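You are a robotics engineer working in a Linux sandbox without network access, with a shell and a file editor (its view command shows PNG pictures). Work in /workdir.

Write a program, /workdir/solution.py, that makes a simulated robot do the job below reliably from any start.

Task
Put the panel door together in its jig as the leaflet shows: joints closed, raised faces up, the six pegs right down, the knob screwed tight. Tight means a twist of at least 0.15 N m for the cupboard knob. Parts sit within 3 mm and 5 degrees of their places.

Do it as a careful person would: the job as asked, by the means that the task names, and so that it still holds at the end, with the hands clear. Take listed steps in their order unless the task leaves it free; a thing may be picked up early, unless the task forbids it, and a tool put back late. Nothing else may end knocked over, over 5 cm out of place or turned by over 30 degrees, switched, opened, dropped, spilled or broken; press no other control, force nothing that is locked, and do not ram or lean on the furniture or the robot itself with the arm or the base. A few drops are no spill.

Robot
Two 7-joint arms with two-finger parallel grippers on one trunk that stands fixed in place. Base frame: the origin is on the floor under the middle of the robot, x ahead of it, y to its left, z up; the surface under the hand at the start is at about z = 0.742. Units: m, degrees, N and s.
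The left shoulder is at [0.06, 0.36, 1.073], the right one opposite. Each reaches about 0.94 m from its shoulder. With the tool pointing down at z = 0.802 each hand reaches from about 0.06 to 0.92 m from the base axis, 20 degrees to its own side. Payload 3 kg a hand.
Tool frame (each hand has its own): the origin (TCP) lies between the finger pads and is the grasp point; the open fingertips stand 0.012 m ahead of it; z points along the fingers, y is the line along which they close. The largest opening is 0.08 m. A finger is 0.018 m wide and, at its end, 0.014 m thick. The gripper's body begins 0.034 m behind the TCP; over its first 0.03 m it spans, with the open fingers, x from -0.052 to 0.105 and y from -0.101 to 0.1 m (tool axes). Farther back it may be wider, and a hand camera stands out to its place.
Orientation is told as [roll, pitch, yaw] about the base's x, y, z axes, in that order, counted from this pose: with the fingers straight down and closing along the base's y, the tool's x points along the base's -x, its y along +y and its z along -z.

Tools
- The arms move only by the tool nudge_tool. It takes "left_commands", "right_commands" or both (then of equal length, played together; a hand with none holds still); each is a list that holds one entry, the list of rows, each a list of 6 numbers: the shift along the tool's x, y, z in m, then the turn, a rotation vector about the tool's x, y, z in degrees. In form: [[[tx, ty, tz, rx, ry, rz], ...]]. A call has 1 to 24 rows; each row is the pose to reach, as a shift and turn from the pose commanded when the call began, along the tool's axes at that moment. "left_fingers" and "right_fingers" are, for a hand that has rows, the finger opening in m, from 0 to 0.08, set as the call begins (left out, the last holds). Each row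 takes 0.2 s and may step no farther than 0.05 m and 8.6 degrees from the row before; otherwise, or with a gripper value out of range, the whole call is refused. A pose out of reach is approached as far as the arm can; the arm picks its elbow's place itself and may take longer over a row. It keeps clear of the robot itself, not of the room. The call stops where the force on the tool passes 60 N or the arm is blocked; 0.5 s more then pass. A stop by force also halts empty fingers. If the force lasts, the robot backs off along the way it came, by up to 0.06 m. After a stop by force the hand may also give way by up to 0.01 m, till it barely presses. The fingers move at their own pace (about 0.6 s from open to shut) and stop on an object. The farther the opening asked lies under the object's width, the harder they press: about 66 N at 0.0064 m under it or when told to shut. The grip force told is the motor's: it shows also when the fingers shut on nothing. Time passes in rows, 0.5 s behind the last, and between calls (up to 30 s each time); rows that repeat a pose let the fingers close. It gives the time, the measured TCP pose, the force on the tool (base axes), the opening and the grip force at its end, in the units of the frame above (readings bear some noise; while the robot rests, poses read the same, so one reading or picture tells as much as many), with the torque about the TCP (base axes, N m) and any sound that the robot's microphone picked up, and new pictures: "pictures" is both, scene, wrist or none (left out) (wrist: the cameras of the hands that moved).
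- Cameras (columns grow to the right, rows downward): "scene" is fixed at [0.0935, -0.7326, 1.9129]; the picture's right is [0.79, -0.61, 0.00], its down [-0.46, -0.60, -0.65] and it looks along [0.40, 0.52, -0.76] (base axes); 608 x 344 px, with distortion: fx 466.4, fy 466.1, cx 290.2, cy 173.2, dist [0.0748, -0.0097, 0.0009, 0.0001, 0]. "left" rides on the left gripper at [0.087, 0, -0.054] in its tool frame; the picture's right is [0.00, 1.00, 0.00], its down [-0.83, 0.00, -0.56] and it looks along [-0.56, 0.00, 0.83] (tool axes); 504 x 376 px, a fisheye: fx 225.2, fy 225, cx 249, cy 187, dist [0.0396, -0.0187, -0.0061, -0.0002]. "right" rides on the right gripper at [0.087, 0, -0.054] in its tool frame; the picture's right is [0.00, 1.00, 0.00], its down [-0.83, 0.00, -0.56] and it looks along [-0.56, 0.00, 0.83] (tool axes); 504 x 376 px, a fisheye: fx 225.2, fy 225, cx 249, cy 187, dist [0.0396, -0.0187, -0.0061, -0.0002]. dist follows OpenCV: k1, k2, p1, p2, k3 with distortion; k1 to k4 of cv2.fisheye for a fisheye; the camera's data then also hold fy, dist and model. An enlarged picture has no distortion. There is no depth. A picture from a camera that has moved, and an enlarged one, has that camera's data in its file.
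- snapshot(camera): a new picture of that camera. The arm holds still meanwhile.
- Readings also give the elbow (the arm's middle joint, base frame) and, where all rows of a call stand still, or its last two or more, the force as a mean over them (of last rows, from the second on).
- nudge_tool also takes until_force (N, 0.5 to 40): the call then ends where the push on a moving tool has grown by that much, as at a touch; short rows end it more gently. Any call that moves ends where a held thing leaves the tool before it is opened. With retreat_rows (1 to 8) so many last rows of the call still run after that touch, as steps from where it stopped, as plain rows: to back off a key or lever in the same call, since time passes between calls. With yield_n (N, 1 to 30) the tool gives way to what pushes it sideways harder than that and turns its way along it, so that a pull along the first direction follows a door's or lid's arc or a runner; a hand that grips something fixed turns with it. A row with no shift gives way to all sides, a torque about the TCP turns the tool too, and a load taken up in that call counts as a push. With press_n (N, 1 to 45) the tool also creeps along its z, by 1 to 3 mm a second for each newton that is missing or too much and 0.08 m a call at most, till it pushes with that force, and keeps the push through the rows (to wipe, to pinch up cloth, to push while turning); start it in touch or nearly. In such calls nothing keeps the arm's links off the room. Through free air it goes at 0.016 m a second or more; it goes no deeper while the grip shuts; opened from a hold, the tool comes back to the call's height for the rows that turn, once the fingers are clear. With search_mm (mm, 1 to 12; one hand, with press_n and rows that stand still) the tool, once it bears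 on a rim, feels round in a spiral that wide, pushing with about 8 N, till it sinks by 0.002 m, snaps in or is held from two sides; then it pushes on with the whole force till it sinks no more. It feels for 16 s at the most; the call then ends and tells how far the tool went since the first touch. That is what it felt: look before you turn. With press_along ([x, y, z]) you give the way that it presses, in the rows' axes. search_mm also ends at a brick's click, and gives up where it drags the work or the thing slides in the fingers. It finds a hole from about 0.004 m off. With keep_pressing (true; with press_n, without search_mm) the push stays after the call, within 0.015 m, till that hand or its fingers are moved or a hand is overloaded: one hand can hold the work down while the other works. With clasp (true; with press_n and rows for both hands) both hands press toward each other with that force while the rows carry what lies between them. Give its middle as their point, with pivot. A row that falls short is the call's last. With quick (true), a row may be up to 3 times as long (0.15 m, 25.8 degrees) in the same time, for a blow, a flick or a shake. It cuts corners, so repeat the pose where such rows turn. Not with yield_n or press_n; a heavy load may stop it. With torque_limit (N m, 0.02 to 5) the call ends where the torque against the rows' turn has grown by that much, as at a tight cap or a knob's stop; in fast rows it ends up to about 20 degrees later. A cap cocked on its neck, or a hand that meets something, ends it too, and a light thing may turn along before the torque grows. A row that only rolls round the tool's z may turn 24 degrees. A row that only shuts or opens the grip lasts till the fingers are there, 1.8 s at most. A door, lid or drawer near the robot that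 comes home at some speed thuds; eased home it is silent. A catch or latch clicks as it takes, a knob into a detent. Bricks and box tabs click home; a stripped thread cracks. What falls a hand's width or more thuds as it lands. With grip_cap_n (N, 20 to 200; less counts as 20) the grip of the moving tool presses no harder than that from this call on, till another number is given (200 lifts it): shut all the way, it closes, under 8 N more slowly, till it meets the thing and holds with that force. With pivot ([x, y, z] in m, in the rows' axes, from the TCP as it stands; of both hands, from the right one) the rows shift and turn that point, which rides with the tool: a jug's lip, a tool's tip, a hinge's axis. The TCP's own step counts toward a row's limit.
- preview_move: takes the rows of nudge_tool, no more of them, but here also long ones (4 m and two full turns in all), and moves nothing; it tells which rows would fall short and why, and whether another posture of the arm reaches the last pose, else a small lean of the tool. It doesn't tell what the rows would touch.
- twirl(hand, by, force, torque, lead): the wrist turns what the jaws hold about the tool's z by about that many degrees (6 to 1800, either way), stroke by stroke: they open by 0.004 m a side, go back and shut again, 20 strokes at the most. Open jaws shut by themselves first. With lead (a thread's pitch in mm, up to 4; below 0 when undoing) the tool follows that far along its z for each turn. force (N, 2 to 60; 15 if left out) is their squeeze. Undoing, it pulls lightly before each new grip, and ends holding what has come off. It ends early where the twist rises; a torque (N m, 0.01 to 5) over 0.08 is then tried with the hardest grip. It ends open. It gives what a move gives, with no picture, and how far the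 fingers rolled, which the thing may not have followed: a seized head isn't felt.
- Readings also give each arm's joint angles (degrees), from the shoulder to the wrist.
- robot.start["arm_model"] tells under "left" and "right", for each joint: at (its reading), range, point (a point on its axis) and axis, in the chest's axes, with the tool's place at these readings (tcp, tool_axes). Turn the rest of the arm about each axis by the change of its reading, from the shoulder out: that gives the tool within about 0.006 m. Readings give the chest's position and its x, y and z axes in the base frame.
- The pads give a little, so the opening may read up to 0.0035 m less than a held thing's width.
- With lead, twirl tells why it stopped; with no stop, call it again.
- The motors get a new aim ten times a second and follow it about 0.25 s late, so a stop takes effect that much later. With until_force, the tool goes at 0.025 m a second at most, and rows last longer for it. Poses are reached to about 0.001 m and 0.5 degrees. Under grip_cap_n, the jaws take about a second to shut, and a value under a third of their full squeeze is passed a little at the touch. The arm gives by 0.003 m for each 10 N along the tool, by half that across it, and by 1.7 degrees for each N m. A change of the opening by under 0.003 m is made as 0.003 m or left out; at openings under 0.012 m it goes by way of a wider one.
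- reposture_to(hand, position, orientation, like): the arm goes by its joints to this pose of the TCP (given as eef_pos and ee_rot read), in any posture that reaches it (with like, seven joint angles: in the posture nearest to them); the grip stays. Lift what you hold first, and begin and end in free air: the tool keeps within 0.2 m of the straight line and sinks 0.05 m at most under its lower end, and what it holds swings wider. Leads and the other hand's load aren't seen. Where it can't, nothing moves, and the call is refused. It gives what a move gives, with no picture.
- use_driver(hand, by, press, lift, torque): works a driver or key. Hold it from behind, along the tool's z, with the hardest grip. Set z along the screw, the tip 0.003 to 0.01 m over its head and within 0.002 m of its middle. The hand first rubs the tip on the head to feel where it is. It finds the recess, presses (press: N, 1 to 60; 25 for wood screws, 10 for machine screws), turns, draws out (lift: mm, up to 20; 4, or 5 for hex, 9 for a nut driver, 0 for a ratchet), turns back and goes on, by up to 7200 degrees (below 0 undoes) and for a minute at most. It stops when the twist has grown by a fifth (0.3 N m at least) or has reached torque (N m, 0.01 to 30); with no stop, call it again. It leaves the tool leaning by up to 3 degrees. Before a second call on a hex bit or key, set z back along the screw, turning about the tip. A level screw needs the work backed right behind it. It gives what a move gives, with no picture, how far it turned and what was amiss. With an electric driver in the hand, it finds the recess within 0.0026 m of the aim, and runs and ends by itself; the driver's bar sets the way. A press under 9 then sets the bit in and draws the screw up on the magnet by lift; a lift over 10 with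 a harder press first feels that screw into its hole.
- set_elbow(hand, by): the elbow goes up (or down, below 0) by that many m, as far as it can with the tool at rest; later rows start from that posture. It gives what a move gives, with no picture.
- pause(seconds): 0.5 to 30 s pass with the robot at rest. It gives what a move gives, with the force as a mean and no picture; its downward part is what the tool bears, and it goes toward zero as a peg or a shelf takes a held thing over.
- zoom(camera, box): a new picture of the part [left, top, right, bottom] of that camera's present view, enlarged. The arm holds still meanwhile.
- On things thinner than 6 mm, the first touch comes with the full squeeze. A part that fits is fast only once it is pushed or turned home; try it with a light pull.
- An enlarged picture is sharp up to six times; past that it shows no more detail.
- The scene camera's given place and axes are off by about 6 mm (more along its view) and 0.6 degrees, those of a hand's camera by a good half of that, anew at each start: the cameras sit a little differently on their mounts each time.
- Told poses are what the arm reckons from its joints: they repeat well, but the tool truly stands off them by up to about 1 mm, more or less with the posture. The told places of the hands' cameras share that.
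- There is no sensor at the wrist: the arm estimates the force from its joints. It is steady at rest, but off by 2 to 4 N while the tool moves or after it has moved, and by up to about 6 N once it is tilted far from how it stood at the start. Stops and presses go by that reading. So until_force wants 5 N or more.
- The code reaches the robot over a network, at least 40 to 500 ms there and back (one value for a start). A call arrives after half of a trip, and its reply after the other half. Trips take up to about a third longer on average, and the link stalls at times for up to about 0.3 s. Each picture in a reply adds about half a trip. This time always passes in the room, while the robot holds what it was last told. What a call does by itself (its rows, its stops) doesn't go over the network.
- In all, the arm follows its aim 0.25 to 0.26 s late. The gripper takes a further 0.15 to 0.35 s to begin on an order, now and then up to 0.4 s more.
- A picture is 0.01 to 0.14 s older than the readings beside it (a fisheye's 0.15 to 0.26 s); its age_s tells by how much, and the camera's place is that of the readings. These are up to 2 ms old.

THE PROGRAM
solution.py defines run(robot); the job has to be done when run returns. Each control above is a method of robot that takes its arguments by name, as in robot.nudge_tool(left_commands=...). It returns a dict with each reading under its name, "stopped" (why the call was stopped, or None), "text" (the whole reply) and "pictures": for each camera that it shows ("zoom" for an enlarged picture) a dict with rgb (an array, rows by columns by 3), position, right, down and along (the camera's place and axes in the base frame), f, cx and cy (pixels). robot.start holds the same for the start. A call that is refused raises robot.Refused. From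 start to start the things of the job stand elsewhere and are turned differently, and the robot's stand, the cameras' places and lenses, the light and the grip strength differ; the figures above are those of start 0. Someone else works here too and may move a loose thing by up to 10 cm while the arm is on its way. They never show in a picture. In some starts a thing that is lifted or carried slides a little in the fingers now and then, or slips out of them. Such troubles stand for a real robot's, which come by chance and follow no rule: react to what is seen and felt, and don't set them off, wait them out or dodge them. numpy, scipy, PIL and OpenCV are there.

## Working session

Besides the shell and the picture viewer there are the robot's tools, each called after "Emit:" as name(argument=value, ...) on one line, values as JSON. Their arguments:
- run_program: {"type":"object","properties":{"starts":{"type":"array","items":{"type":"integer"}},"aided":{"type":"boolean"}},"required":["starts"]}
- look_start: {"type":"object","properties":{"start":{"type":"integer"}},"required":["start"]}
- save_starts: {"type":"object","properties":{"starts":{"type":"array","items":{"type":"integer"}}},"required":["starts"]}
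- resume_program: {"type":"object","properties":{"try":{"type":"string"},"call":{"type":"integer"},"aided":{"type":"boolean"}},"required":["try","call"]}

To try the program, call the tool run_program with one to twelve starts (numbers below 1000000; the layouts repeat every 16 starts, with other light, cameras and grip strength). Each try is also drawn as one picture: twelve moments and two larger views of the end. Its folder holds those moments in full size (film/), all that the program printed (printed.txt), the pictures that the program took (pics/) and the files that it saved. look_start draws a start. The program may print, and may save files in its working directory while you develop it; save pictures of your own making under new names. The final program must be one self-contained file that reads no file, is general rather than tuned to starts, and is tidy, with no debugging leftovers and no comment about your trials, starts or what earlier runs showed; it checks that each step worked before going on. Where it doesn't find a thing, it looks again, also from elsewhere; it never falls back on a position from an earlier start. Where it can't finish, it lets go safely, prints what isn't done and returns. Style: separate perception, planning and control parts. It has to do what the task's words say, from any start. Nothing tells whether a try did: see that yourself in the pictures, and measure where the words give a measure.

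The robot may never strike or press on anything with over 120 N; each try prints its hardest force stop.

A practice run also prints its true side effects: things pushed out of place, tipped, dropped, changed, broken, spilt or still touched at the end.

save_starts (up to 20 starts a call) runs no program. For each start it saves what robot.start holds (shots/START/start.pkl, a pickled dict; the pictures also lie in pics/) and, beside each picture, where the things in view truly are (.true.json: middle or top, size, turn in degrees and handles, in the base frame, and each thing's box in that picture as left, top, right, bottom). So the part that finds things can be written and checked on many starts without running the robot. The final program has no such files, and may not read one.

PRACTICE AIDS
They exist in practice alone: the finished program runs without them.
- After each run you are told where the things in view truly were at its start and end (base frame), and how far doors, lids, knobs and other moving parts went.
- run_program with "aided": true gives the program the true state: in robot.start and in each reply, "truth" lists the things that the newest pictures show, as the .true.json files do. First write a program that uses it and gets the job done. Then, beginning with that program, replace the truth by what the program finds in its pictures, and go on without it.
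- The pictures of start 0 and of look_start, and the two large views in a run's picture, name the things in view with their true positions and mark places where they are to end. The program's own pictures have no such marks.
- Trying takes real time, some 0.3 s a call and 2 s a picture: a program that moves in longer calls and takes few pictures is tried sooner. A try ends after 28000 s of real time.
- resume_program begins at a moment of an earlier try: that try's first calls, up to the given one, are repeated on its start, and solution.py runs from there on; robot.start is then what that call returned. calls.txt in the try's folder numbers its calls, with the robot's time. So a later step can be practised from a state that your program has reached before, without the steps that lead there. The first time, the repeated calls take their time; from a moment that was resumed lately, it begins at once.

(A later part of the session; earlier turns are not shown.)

```bash
cd /workdir && p(){ echo "=== $1"; awk -F'[][ ]' -v a=$2 -v b=$3 '$2>=a && $2<=b' runs/033_start$1/log.txt | grep -v joints | cut -c1-190; }; p 134 220 262; p 134 660 815 | grep -v "feel False"; p 136 170 196; p 143 365 548 | grep -v "feel False" | grep -v "stile"
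```

```text
=== 134
[224 339s]    refit short panel@[-21.2  75.4   0. ] yaw 0.2 tilt 0 s0.96 moved [ 0.8 -1.4  0. ] [ 0.   0.  -0.1]
[224 339s] DONE short panel@[-21.2  75.4   0. ] yaw 0.2 tilt 0 s0.96
[224 339s] LINE_UP long panel@[-115.5 -409.6    0. ] yaw -19.8 tilt 0 s0.79 ->(-22,-57)
[224 339s]    plan ('right', [0.0, 0.0, 15.0], 'lean', 0, 'open', 69, 'goal', [-175.0, -57.1, 0.0])
[227 343s]    refit long panel@[-116.5 -410.1    0. ] yaw -19.9 tilt 0 s0.84 moved [-1.  -0.5  0. ] [ 0.   0.  -0.1]
[229 347s]    feel False left [ 0.4  0.2 -0.4] F [ 0.  -0.2  0.3]
[233 354s]    feel True left [-0.5 -0.4 -1.5] F [-0.5 -0.9 -1.1]
[238 361s]    refit long panel@[-174.2  -56.1    0. ] yaw -0.0 tilt 0 s0.93 moved [0.8 1.1 0. ] [ 0.  0. -0.]
[238 361s] PUSH_HOME long panel@[-174.2  -56.1    0. ] yaw -0.0 tilt 0 s0.93 ->(-22,-57)
[241 366s]    feel True left [ -0.1  -0.6 -13.2] F [-0.1 -0.6  0.4]
[241 366s] SETBACK the fingers met something behind the long panel
[242 367s] FIND AGAIN ['long panel', 'knob']
[257 383s]    found long panel@[-202.   -14.8    0. ] yaw 0.3 tilt 0 s0.90 
[257 383s]    found knob@[-281.7 -335.     0. ] yaw -2.7 tilt 0 s0.53 
=== 134
[660 1046s]    in hand peg [0. 0. 0.] [0. 0. 0.] 0.0 width 8.6
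[660 1046s]    refit hinge stile@[18.7 -3.8  0. ] yaw -0.1 tilt 0 s0.81 moved [ 0.7 -3.8  0. ] [ 0.   0.  -0.1]
[662 1049s]    feel True left [ -0.4  -0.4 -11.6] F [-0.6 -0.2  0.1]
[663 1056s]     nudge_tool left  {'press_n': 10, 'search_mm': 4} F [-0.6 -0.9  0.8] the left tool went since the first touch: [0.0024, 0.0012, -0.0099] | stopped in row 2 (left hand): it san
[663 1056s]    went [ 2.2  1.  -9.9] [-0.5 -0.8  0.3]
[665 1058s] PRESS_PEG peg@[16.7 16.2  8. ] yaw -0.1 tilt 0 s0.78 ->(16,20)
[668 1063s]    feel True left [-0.3  0.1 -7.1] F [ 0.2  0.6 -0.1]
[669 1064s] DONE peg@[16.7 16.2  0.1] yaw -0.1 tilt 0 s0.78
[669 1064s] START_PEG peg@[-31.1 303.1   2. ] yaw -2.6 tilt 0 s0.79 ->(16,130)
[669 1064s]    plan ('left', [0.0, 0.0, 37.0], 'lean', 0, 'open', 24, 'goal', [16.9, 126.2, 8.0])
[672 1067s]    refit peg@[-31.1 342.1   2. ] yaw -2.6 tilt 0 s0.88 moved [-0.  -2.9  0. ] [0. 0. 0.]
[672 1067s]    refit peg@[-31.2 300.3   2. ] yaw -2.6 tilt 0 s0.87 moved [-0.1 -2.7  0. ] [0. 0. 0.]
[679 1074s]    in hand peg [-0.  -0.4 -0.5] [ 1.9 -0.   0. ] 0.64 width 8.6
[681 1077s]    feel True left [ -0.5  -5.  -13.1] F [-1.4  5.6  2.8]
[682 1089s]     nudge_tool left  {'press_n': 10, 'search_mm': 4} F [-5.9 -0.6  9.4] the left tool went since the first touch: [0.0013, 0.0093, 0.0]
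[682 1089s]    went [ 1.   9.2 -0.8] [-0.2  0.2 -0.1]
[685 1092s]    feel True left [ -0.9  -5.3 -11.7] F [-0.4  3.5  0.6]
[686 1109s]     nudge_tool left  {'press_n': 10, 'search_mm': 4} F [4.1 2.  6.5] the left tool went since the first touch: [0.0019, 0.0018, -0.0001]
[686 1109s]    went [ 1.8  1.6 -0.5] [-0.1 -0.4 -1.2]
[689 1112s]    feel True left [  2.1  -3.8 -11.6] F [-1.5  0.5 -0.2]
[690 1129s]     nudge_tool left  {'press_n': 10, 'search_mm': 4} F [-1.8 -1.9  7.9] the left tool went since the first touch: [-0.0005, 0.0036, -0.0001]
[690 1129s]    went [-0.1  3.5 -0.1] [ 0.1  0.1 -0.9]
[691 1130s] SETBACK a peg did not find its hole
[692 1131s] PUT_BACK
[694 1135s]    feel True left [  1.6  -0.1 -13.2] F [-1.1  0.3  1.1]
[695 1143s]     nudge_tool left  {'press_n': 8, 'search_mm': 6} F [-0.8 -1.6  2.5] the left tool went since the first touch: [0.0047, -0.0026, -0.0139] | stopped in row 2 (left hand): it san
[695 1143s]    went [  5.1  -2.6 -13.9] [-0.6  0.2 -0. ]
[697 1145s] FIND AGAIN ['peg', 'peg']
[709 1153s]    found peg@[ 15.4 126.1  -0.1] yaw -0.1 tilt 2 s0.88 
[709 1153s]    found peg@[-27.3 296.2   2. ] yaw -2.6 tilt 0 s0.45 
[721 1191s]    found peg@[-26.9 296.7   2. ] yaw -2.6 tilt 0 s0.62 
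[758 1252s]    refit knob@[-281.3 -337.7    0. ] yaw -2.7 tilt 0 s0.76 moved [ 0.4 -2.7  0. ] [ 0.  0. -0.]
[758 1252s]    found peg@[-26.7 296.5   2. ] yaw -2.6 tilt 0 s0.66 
[758 1252s] PRESS_PEG peg@[ 15.4 126.1  -0.1] yaw -0.1 tilt 2 s0.88 ->(16,130)
[762 1270s]    feel True left [-0.2  0.3 -7.2] F [ 0.5  1.2 -0.3]
[763 1270s] DONE peg@[ 16.9 126.1   0.2] yaw -0.2 tilt 0 s0.88
[763 1270s] START_PEG peg@[-26.7 296.5   2. ] yaw -2.6 tilt 0 s0.66 ->(-132,-130)
[763 1270s]    plan ('left', [0.0, 0.0, 37.0], 'lean', 0, 'open', 24, 'goal', [-133.2, -130.5, 8.0])
[766 1273s]    refit peg@[-27.2 297.2   2. ] yaw -2.6 tilt 0 s0.48 moved [-0.5  0.7  0. ] [ 0.  0. -0.]
[773 1282s]    in hand peg [0. 0. 0.] [0. 0. 0.] 0.0 width 8.6
[773 1282s]    refit knob stile@[-133.9   -3.9    0. ] yaw -0.2 tilt 0 s0.92 moved [ 1.2 -3.4  0. ] [ 0.   0.  -0.2]
[775 1285s]    feel True left [  0.5   0.3 -11.3] F [-0.9 -0.5  0.8]
[776 1289s]     nudge_tool left  {'press_n': 10, 'search_mm': 4} F [-0.2  0.   2.8] the left tool went since the first touch: [0.0011, 0.0015, -0.0077] | stopped in row 2 (left hand): it san
[776 1289s]    went [ 1.5  1.7 -7.7] [ 0.1  0.9 -0. ]
[778 1291s] PRESS_PEG peg@[-132.4 -133.9    8. ] yaw -0.2 tilt 0 s0.48 ->(-132,-130)
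[781 1296s]    feel True left [  0.3   0.7 -19. ] F [ 0.4 -1.   1.2]
[782 1298s]     nudge_tool left  {'press_n': 20} F [-3.9 -1.4 19.4] 
[782 1298s]    went [ 0.9 -2.6 -0.9] [-0.3 -0.4 -0. ]
[783 1299s]     nudge_tool left  {'press_n': 42} F [-7.2 -4.  40.3] 
[783 1299s]    went [ 1.2 -4.1 -0.6] [-0.2 -0.9 -0. ]
[784 1300s] PARK peg@[-132.4 -133.9   10.5] yaw -0.2 tilt 0 s0.48
[784 1300s] MOVE peg@[-132.4 -133.9   10.5] yaw -0.2 tilt 0 s0.48
[784 1300s]    plan ('left', [0.0, 0.0, 37.0], 'lean', 0, 'open', 24, 'goal', [-31.0, 261.0, 2.0])
[787 1303s]    refit peg@[-132.7 -132.4   10.5] yaw -0.2 tilt 0 s0.76 moved [-0.3  1.6  0. ] [ 0.  0. -0.]
[794 1311s]    in hand peg [ 0.5 -0.6 -0.4] [ 1.4 -0.   0. ] 0.64 width 8.6
[796 1313s]    feel True left [ -0.5   0.2 -13.9] F [-0.1  0.4  1.5]
[797 1325s]     nudge_tool left  {'press_n': 8, 'search_mm': 4} F [ 0.1 -1.4  3.2] the left tool went since the first touch: [-0.0007, -0.0063, -0.0011] | stopped in row 2 (left hand): it sa
[797 1325s]    went [-0.5 -6.5 -0.8] [ 0.  -0.5  0.9]
[797 1325s] SETBACK the peg met something as it was set down
[798 1326s] PUT_BACK
[802 1333s] FIND AGAIN ['peg']
[814 1342s]    found peg@[-139.6 -131.3    8.5] yaw 29.5 tilt 20 s0.92 
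[814 1342s] START_PEG peg@[-139.6 -131.3    8.5] yaw 29.5 tilt 20 s0.92 ->(-132,-130)
[814 1342s]    plan ('left', [0.0, 0.0, 37.0], 'lean', 0, 'open', 24, 'goal', [-132.4, -133.9, 8.0])
=== 136
[172 284s]    refit end rail@[ -57.8 -130.5    0. ] yaw 179.9 tilt 0 s0.80 moved [ 0.2 -0.1  0. ] [ 0.   0.  -0.4]
[172 284s] DONE end rail@[ -57.8 -130.5    0. ] yaw 179.9 tilt 0 s0.80
[172 284s] PARK short muntin@[-99.    5.9   0. ] yaw -71.5 tilt 0 s0.88
[172 284s] MOVE short muntin@[-99.    5.9   0. ] yaw -71.5 tilt 0 s0.88
[172 284s]    plan ('left', [0.0, 0.0, 17.0], 'lean', 0, 'open', 42, 'goal', [-124.0, 198.0, 0.0])
[175 289s]    refit short muntin@[-99.2   6.3   0. ] yaw -71.4 tilt 0 s0.90 moved [-0.2  0.3  0. ] [0.  0.  0.1]
[177 293s]    feel False left [-0.1 -0.6  0.7] F [-1.1 -0.6 -0.4]
[179 296s] SETBACK the fingers did not close on the short muntin
[180 297s] FIND AGAIN ['short muntin']
[192 308s]    found short muntin@[-169.   -41.3    0. ] yaw -74.5 tilt 0 s0.91 
[192 308s] LINE_UP lock rail@[-163.   299.9    0. ] yaw 0.1 tilt 0 s0.90 ->(-58,20)
[192 308s]    plan ('left', [0.0, 0.0, 17.0], 'lean', 0, 'open', 58, 'goal', [-90.0, 20.0, 0.0])
[195 313s]    refit lock rail@[-163.6  300.3    0. ] yaw 0.0 tilt 0 s0.87 moved [-0.7  0.4  0. ] [ 0.  0. -0.]
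=== 143
[367 716s] SETBACK the long panel slipped out of the fingers
[368 717s] FIND AGAIN ['long panel']
[460 863s] SETBACK no long panel is in sight
[461 871s] FIND AGAIN ['long panel']
[473 882s]    found long panel@[-110.5 -147.3   19.2] yaw 8.0 tilt 1 s0.82 
[473 882s] LINE_UP long panel@[-110.5 -147.3   19.2] yaw 8.0 tilt 1 s0.82 ->(-94,-57)
[473 882s]    plan ('left', [0.0, 0.0, 15.0], 'lean', 0, 'open', 69, 'goal', [-175.0, -58.5, 0.0])
[476 891s]    refit long panel@[-110.5 -146.7   19.2] yaw 7.8 tilt 1 s0.91 moved [0.  0.6 0. ] [ 0.  -0.  -0.2]
[487 911s]    refit long panel@[-174.9  -58.5    0. ] yaw 0.4 tilt 0 s0.95 moved [ 0.1 -0.   0. ] [0.  0.  0.4]
[487 911s] PUSH_HOME long panel@[-174.9  -58.5    0. ] yaw 0.4 tilt 0 s0.95 ->(-94,-57)
[496 928s]    refit long panel@[-93.2 -58.9   0. ] yaw 0.2 tilt 0 s0.95 moved [ 0.8 -0.4  0. ] [ 0.   0.  -0.2]
[496 928s] DONE long panel@[-93.2 -58.9   0. ] yaw 0.2 tilt 0 s0.95
[496 928s]    plan ('left', [0.0, -15.0, 17.0], 'lean', 0, 'open', 50, 'goal', [-166.0, -0.9, 0.0])
[514 963s]    feel True left [ 2.2 -0.2 -0.1] F [-3.8  0.8 -2.8]
[519 968s]    refit lock rail@[-57.   19.4   0. ] yaw 0.1 tilt 0 s0.56 moved [0.7 0.  0. ] [ 0.   0.  -0.1]
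[519 968s]    refit end rail@[ -57.  -130.5    0. ] yaw -179.8 tilt 0 s0.71 moved [1.1 0.6 0. ] [ 0.   0.  -0.7]
[519 968s] START_PEG peg@[-24.  223.8   0. ] yaw -4.1 tilt 0 s0.86 ->(16,-130)
[519 968s]    plan ('left', [0.0, 0.0, 37.0], 'lean', 20, 'open', 24, 'goal', [16.0, -130.0, 8.0])
[522 973s]    refit peg@[-24. 224.   0.] yaw -4.1 tilt 0 s0.92 moved [0.  0.3 0. ] [0.  0.  0.1]
[529 983s]    in hand peg [0.1 0.7 0.3] [-0.1 -0.   0. ] 0.95 width 9.0
[533 990s] PRESS_PEG peg@[  16.3 -129.9    8. ] yaw 0.0 tilt 0 s0.92 ->(16,-130)
[536 996s] SETBACK the fingertips did not meet the peg
[537 998s] FIND AGAIN ['peg']
```

```bash
cd /workdir && wc -l src/*.py && ls && cat build.py
```

```text
   397 src/a_model.py
   193 src/b_fit.py
   328 src/c_find.py
   217 src/d_bench.py
   416 src/e_plan.py
   237 src/f_control.py
   558 src/g_job.py
  2346 total
base0.py
build.py
camlib.py
cb.py
collect.py
crop.py
data
dev.py
e1.py
ed.py
exp_head.py
meas.py
mont.py
o1.txt
o2.txt
off.py
par.sh
pics
runs
rv.py
shots
show.py
sim.py
sim2.py
sim3.py
sim4.py
solution.py
src
src_v1
src_v2
src_v3
src_v4
start0
t1.py
t10.py
t11.py
t12.py
t13.py
t14.py
t15.py
t16.py
t17.py
t18.py
t19.py
t2.py
t20.py
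t21.py
t22.py
t23.py
t24.py
t25.py
t3.py
t30.py
t31.py
t32.py
t33.py
t34.py
t35.py
t36.py
t37.py
t38.py
t39.py
t4.py
t40.py
t41.py
t42.py
t43.py
t44.py
t45.py
t46.py
t47.py
t5.py
t6.py
t7.py
t8.py
t9.py
x1.py
"""build.py final | build.py dev [stop=N] [maxt=S] [resume=RUN:CALL] [exp=file] [v=1]"""
import sys,glob,pickle
src=''.join(open(f).read() for f in sorted(glob.glob('/workdir/src/*.py')))
def stream(f):
    with open(f,'rb') as fh:
        while True:
            try: yield pickle.load(fh)
            except EOFError: return
if sys.argv[1]=='dev':
    o=dict(a.split('=') for a in sys.argv[2:]); res=None; n=0
    if 'resume' in o:
        r,n=o['resume'].split(':'); n=int(n); S=dict(stream(glob.glob(f'/workdir/runs/{r}*/states.pkl')[0]))
        assert n in S,list(S); res=pickle.dumps(S[n])
    src+=f"\nSTOP_AFTER={o.get('stop',99)}\nMAX_T={o.get('maxt',4000)}\nDROPS={o.get('drops',0)}\nSKIP={o.get('skip',0)}\nVERBOSE={o.get('v',0)}\nRESUME={res!r}\nRESUME_N={n}\nEXPERIMENT=None\n"+open('/workdir/dev.py').read()
    if 'exp' in o: src+=open(o['exp']).read()
compile(src,'solution.py','exec'); open('/workdir/solution.py','w').write(src)
```

```bash
cd /workdir && cat src/d_bench.py
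```

```text
# ======================================================================================
# Perception: keeping track of the work
# ======================================================================================

HALF_TURN = frame(rotation=yawed(180))


def find_jig(views, level):
    """The jig, from the stile that lies in it with its slot toward the robot; None if unseen."""
    stiles = [stile for stile in find_plain_parts(views, level, [HINGE_STILE]) if stile.pose[0, 0] > 0.5]
    for stile in sorted(stiles, key=lambda stile: -stile.middle[0]):
        rival = best_fit(KNOB_STILE, [stile.pose], views, [], LEVEL)
        if stile.score > rival.score:
            return Jig(stile.pose @ inverse(HINGE_POSE))
    return None


def calibrate(camera, target, views):
    """Finds how the camera sits from views all round a flat-lying part; tells how well that went."""
    results = []
    for offset in ((0, 0), (3, 3), (-3, 3), (3, -3), (-3, -3)):
        thing = Thing(target.shape, target.pose)
        camera.correction = np.array([*offset, 0, 0, 0, 0]) * MM
        fit([thing], views, [], 0.3 * FLAT, (10 * MM, 8 * MM, 6 * MM), [camera])
        fit([thing], views, [], FLAT, (4 * MM, 3 * MM, 2 * MM, MM, MM), [camera])
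        scores = [support(thing, [view], []) or 0.0 for view in views]
        results.append(((np.mean(scores) + min(scores)) / 2, camera.correction))
    score, camera.correction = max(results, key=lambda result: result[0])
    return score


def groove_evidence(rail, views, scene):
    """Above 0 if the views show the rail's one groove where its pose has it, below 0 if opposite."""
    evidence = 0.0
    for view, side in itertools.product(views, (-1, 1)):
        face = apply(rail.pose, np.array([[(x, 18 * side, z) for x in range(-50, 51, 5)]
                                          for z in (17, 16, 15, 12, 11, 10)]) * MM)
        facing = unit(view.eye - face[-1]) @ rail.pose[:3, 1] * side
        pixels = view.project(face)
        seen = (facing > 0.5) & (np.linalg.norm(pixels[0] - pixels[-1], axis=1) > 5)
        seen &= view.shows(face[-1], [other for other in scene if other is not rail]) & view.contains(pixels[0])
        if seen.sum() > 8:
            brightness = view.colours(pixels[:, seen]).mean((1, 2))
            evidence -= side * np.clip((0.93 - brightness[3:].mean() / brightness[:3].mean()) / 0.07, -1, 1)
    return evidence


class Bench:
    """What is known of the work: the jig, the loose parts and the parts that are in their places."""

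    def __init__(self, jig):
        self.jig = jig
        self.hinge = Thing(HINGE_STILE, jig.pose @ HINGE_POSE)
        self.leaflet = Thing(LEAFLET_BOUNDS, jig.pose @ LEAFLET_POSE)
        self.loose = []
        self.fitted = {}
        self.failed_holds = []
        self.searched = []
        self.tries = Counter()

    def scene(self, *without):
        things = [*self.jig.fixtures, self.leaflet, self.hinge, *self.fitted.values(), *self.loose]
        return [thing for thing in things if thing not in without]

    def open_places(self):
        """The places still to be filled in the leaflet's first unfinished step."""
        steps = ([place for place in step if place not in self.fitted] for step in LEAFLET_STEPS)
        return next(filter(None, steps), [])

    def missing(self):
        needed = Counter(place.shape for place in PLACES if place not in self.fitted)
        return list((needed - Counter(thing.shape for thing in self.loose)).elements())

    def refit_jig(self, views, freedom):
        """Measures the hinge stile and with it the jig; tells how well the views bear it out."""
        fit([self.hinge], best_views(views, self.hinge.middle, 12), [], freedom, np.array([10, 8, 5, 3, 2, 1]) * MM)
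        self.jig = Jig(self.hinge.pose @ inverse(HINGE_POSE))
        return support(self.hinge, views, []) or 0.0

    def find_leaflet(self, views):
        poses = [self.jig.at(0, y) @ LEAFLET_POSE for y in sorted(range(-96, 97, 12), key=abs)]
        leaflet = best_fit(LEAFLET, poses, [view for view in views if view.fisheye], [], FLAT)
        if leaflet.score > 0.4:
            self.leaflet = leaflet

    def refine_cameras(self, cameras, views):
        """Improves the calibration and the board's level with all parts that lie flat on the board."""
        level = self.jig.level
        things = [Thing(thing.shape, frame([*thing.pose[:2, 3], level], yawed(heading(thing.pose[:3, 0]))))
                  for thing in self.loose if thing.tilt < 3 and abs(thing.pose[2, 3] - level) < 6 * MM]
        things.append(self.hinge)
        fit(things, views, things, FLAT, np.array([7, 6, 5, 4, 3, 2, 1, 1]) * MM, cameras)

    def refit(self, thing, views, *held):
        """Measures a thing again where it is thought to be; tells whether it is there."""
        trial = Thing(thing.shape, thing.pose)
        scene = self.scene(thing) + list(held)
        fit([trial], views, scene, FLAT, (5 * MM, 3 * MM, 2 * MM, MM))
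        thing.score = support(trial, views, scene) or 0.0
        if thing.score > LIKELY:
            thing.pose = trial.pose
        return thing.score > LIKELY

    def stile_of(self, place):
        return self.hinge if place.x > 0 else self.fitted[STILE_PLACE]

    def seat(self, place):
        """The place of a peg or knob, as it lies on its stile."""
        origin = HINGE_POSE[0, 3] / MM if place.x > 0 else STILE_PLACE.x
        return self.stile_of(place).pose @ frame(np.array([place.x - origin, place.y, place.z]) * MM)

    def refit_height(self, thing, place, views):
        """Measures how high a peg or knob stands over its seat; None if it is not there."""
        starts = [shifted(self.seat(place), UP * height * MM) for height in (0, 4, 8)]
        seen = best_fit(thing.shape, starts, views, self.scene(thing), FREE * [0.01, 0.01, 1, 0, 0, 0])
        if seen.score < LIKELY:
            return None
        thing.pose = seen.pose
        return (seen.pose - self.seat(place))[2, 3]

    def follow_door(self, views):
        """Once it is pegged the door slides as a whole; tells whether both its stiles were made out."""
        stile = self.fitted[STILE_PLACE]
        starts = [stile.pose @ frame([x * MM, y * MM, 0]) for x in (0, -7, 7) for y in (0, -7, 7)]
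        seen = best_fit(KNOB_STILE, starts, views, self.scene(stile), FLAT)
        if seen.score < LIKELY:
            return False
        door = Jig(seen.pose @ frame([-STILE_PLACE.x * MM, 0, 0]))
        self.hinge.pose = door.pose @ HINGE_POSE
        for place, thing in self.fitted.items():
            thing.pose = door.at(place.x, place.y, place.z, place.yaw)
        return self.refit(stile, views) and self.refit(self.hinge, views)

    def follow_board(self, views):
        """The board may slide under a push, and takes all that lies on it along."""
        if self.refit(self.hinge, views):
            jig = Jig(self.hinge.pose @ inverse(HINGE_POSE))
            for thing in [*self.loose, *self.fitted.values()]:
                thing.pose = jig.pose @ inverse(self.jig.pose) @ thing.pose
            self.jig = jig

    def in_plain_view(self, thing, view):
        steep = unit(view.eye - thing.middle)[2] > 0.62
        upper = thing.cloud[thing.cloud[:, 2] > thing.middle[2]]
        return steep and view.shows(upper, self.scene(thing)).mean() > 0.7

    def false_alarms(self, thing):
        """How often the thing was missed and then found at the same spot, which means that it is hard to see."""
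        return sum(np.linalg.norm(thing.middle - spot) < 5 * MM for spot in self.searched)

    def has_gone(self, thing, views, looked_at):
        if looked_at:
            self.refit(thing, views)
            return thing.score < LIKELY - 0.14 * self.false_alarms(thing)
        showing = [view for view in views if self.in_plain_view(thing, view)]
        score = support(thing, showing, self.scene())
        if score is None or score > 0.3 or self.false_alarms(thing):
            return False
        self.refit(thing, showing)
        return thing.score < 0.3

    def check(self, views, target=None):
        """Measures the target anew. Forgets the loose things that the views should show and don't, and gives them."""
        gone = [thing for thing in self.loose if self.has_gone(thing, views, thing is target)]
        self.loose = [thing for thing in self.loose if thing not in gone]
        self.searched += [thing.middle for thing in gone]
        return gone

    def poses_half_way(self, place):
        """The poses in which a part may have been left on its way into this place."""
        if place.shape not in TURNED:
            return [self.jig.at(x, place.y, yaw=place.yaw) for x in range(place.x, place.start, -9)]
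        upright = [shifted(self.seat(place), UP * height * MM) for height in (0, 6, 13)]
        return upright + [upright[-1] @ frame(rotation=yawed(yaw) @ turn([0, lean * DEG, 0]))
                          for yaw in range(0, 360, 30) for lean in (16, 33)]

    def find_half_way(self, views):
        """Looks for missing parts where they were being put in, since the door partly hides them there."""
        for place in self.open_places():
            if self.tries[place] and place.shape in self.missing():
                freedom = FREE if place.shape in TURNED else FLAT
                thing = best_fit(place.shape, self.poses_half_way(place), views, self.scene(), freedom)
                if thing.score > SURE and thing.pose[2, 3] > self.jig.level - 3 * MM:
                    thing.sides_known = True
                    self.admit(thing)

    def find_missing(self, views):
        """Adds the missing parts that the views show to the loose ones, and gives them."""
        count = len(self.loose)
        self.find_half_way(views)
        self.loose += find_flat_parts(views, self.jig, [s for s in self.missing() if s not in TURNED], self.scene())
        if PEG in self.missing() and all(place in self.fitted for place in PANEL_PLACES):
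            self.admit(find_peg_on_panels(views, self.jig, self.scene()))
        self.loose += find_turned_parts(views, self.jig, [s for s in self.missing() if s in TURNED], self.scene())
        for thing in self.loose:
            self.find_groove(thing, views)
        return self.loose[count:]

    def admit(self, thing):
        if thing and thing.shape in self.missing() and not overlaps(thing, self.loose):
            self.loose.append(thing)

    def find_groove(self, rail, views):
        if not rail.sides_known and rail.tilt < 45:
            evidence = groove_evidence(rail, views, self.scene())
            rail.sides_known = abs(evidence) > 0.7
            if evidence < 0:
                rail.pose = rail.pose @ HALF_TURN


def refit_in_hand(thing, tool, views, scene):
    """The held thing as it is seen. One camera cannot tell its distance, so it is taken to have slid downward."""
    freedom = np.kron(np.eye(2), yawed(heading(tool[:3, 1]) - 90)) * [0.1 * MM, 0.2 * MM, MM, DEG, 0, 0]
    seen = best_fit(thing.shape, [shifted(thing.pose, -UP * slide * MM) for slide in (0, 4, 8, -4)], views, scene, freedom)
    return seen if seen.score > SURE else thing
```

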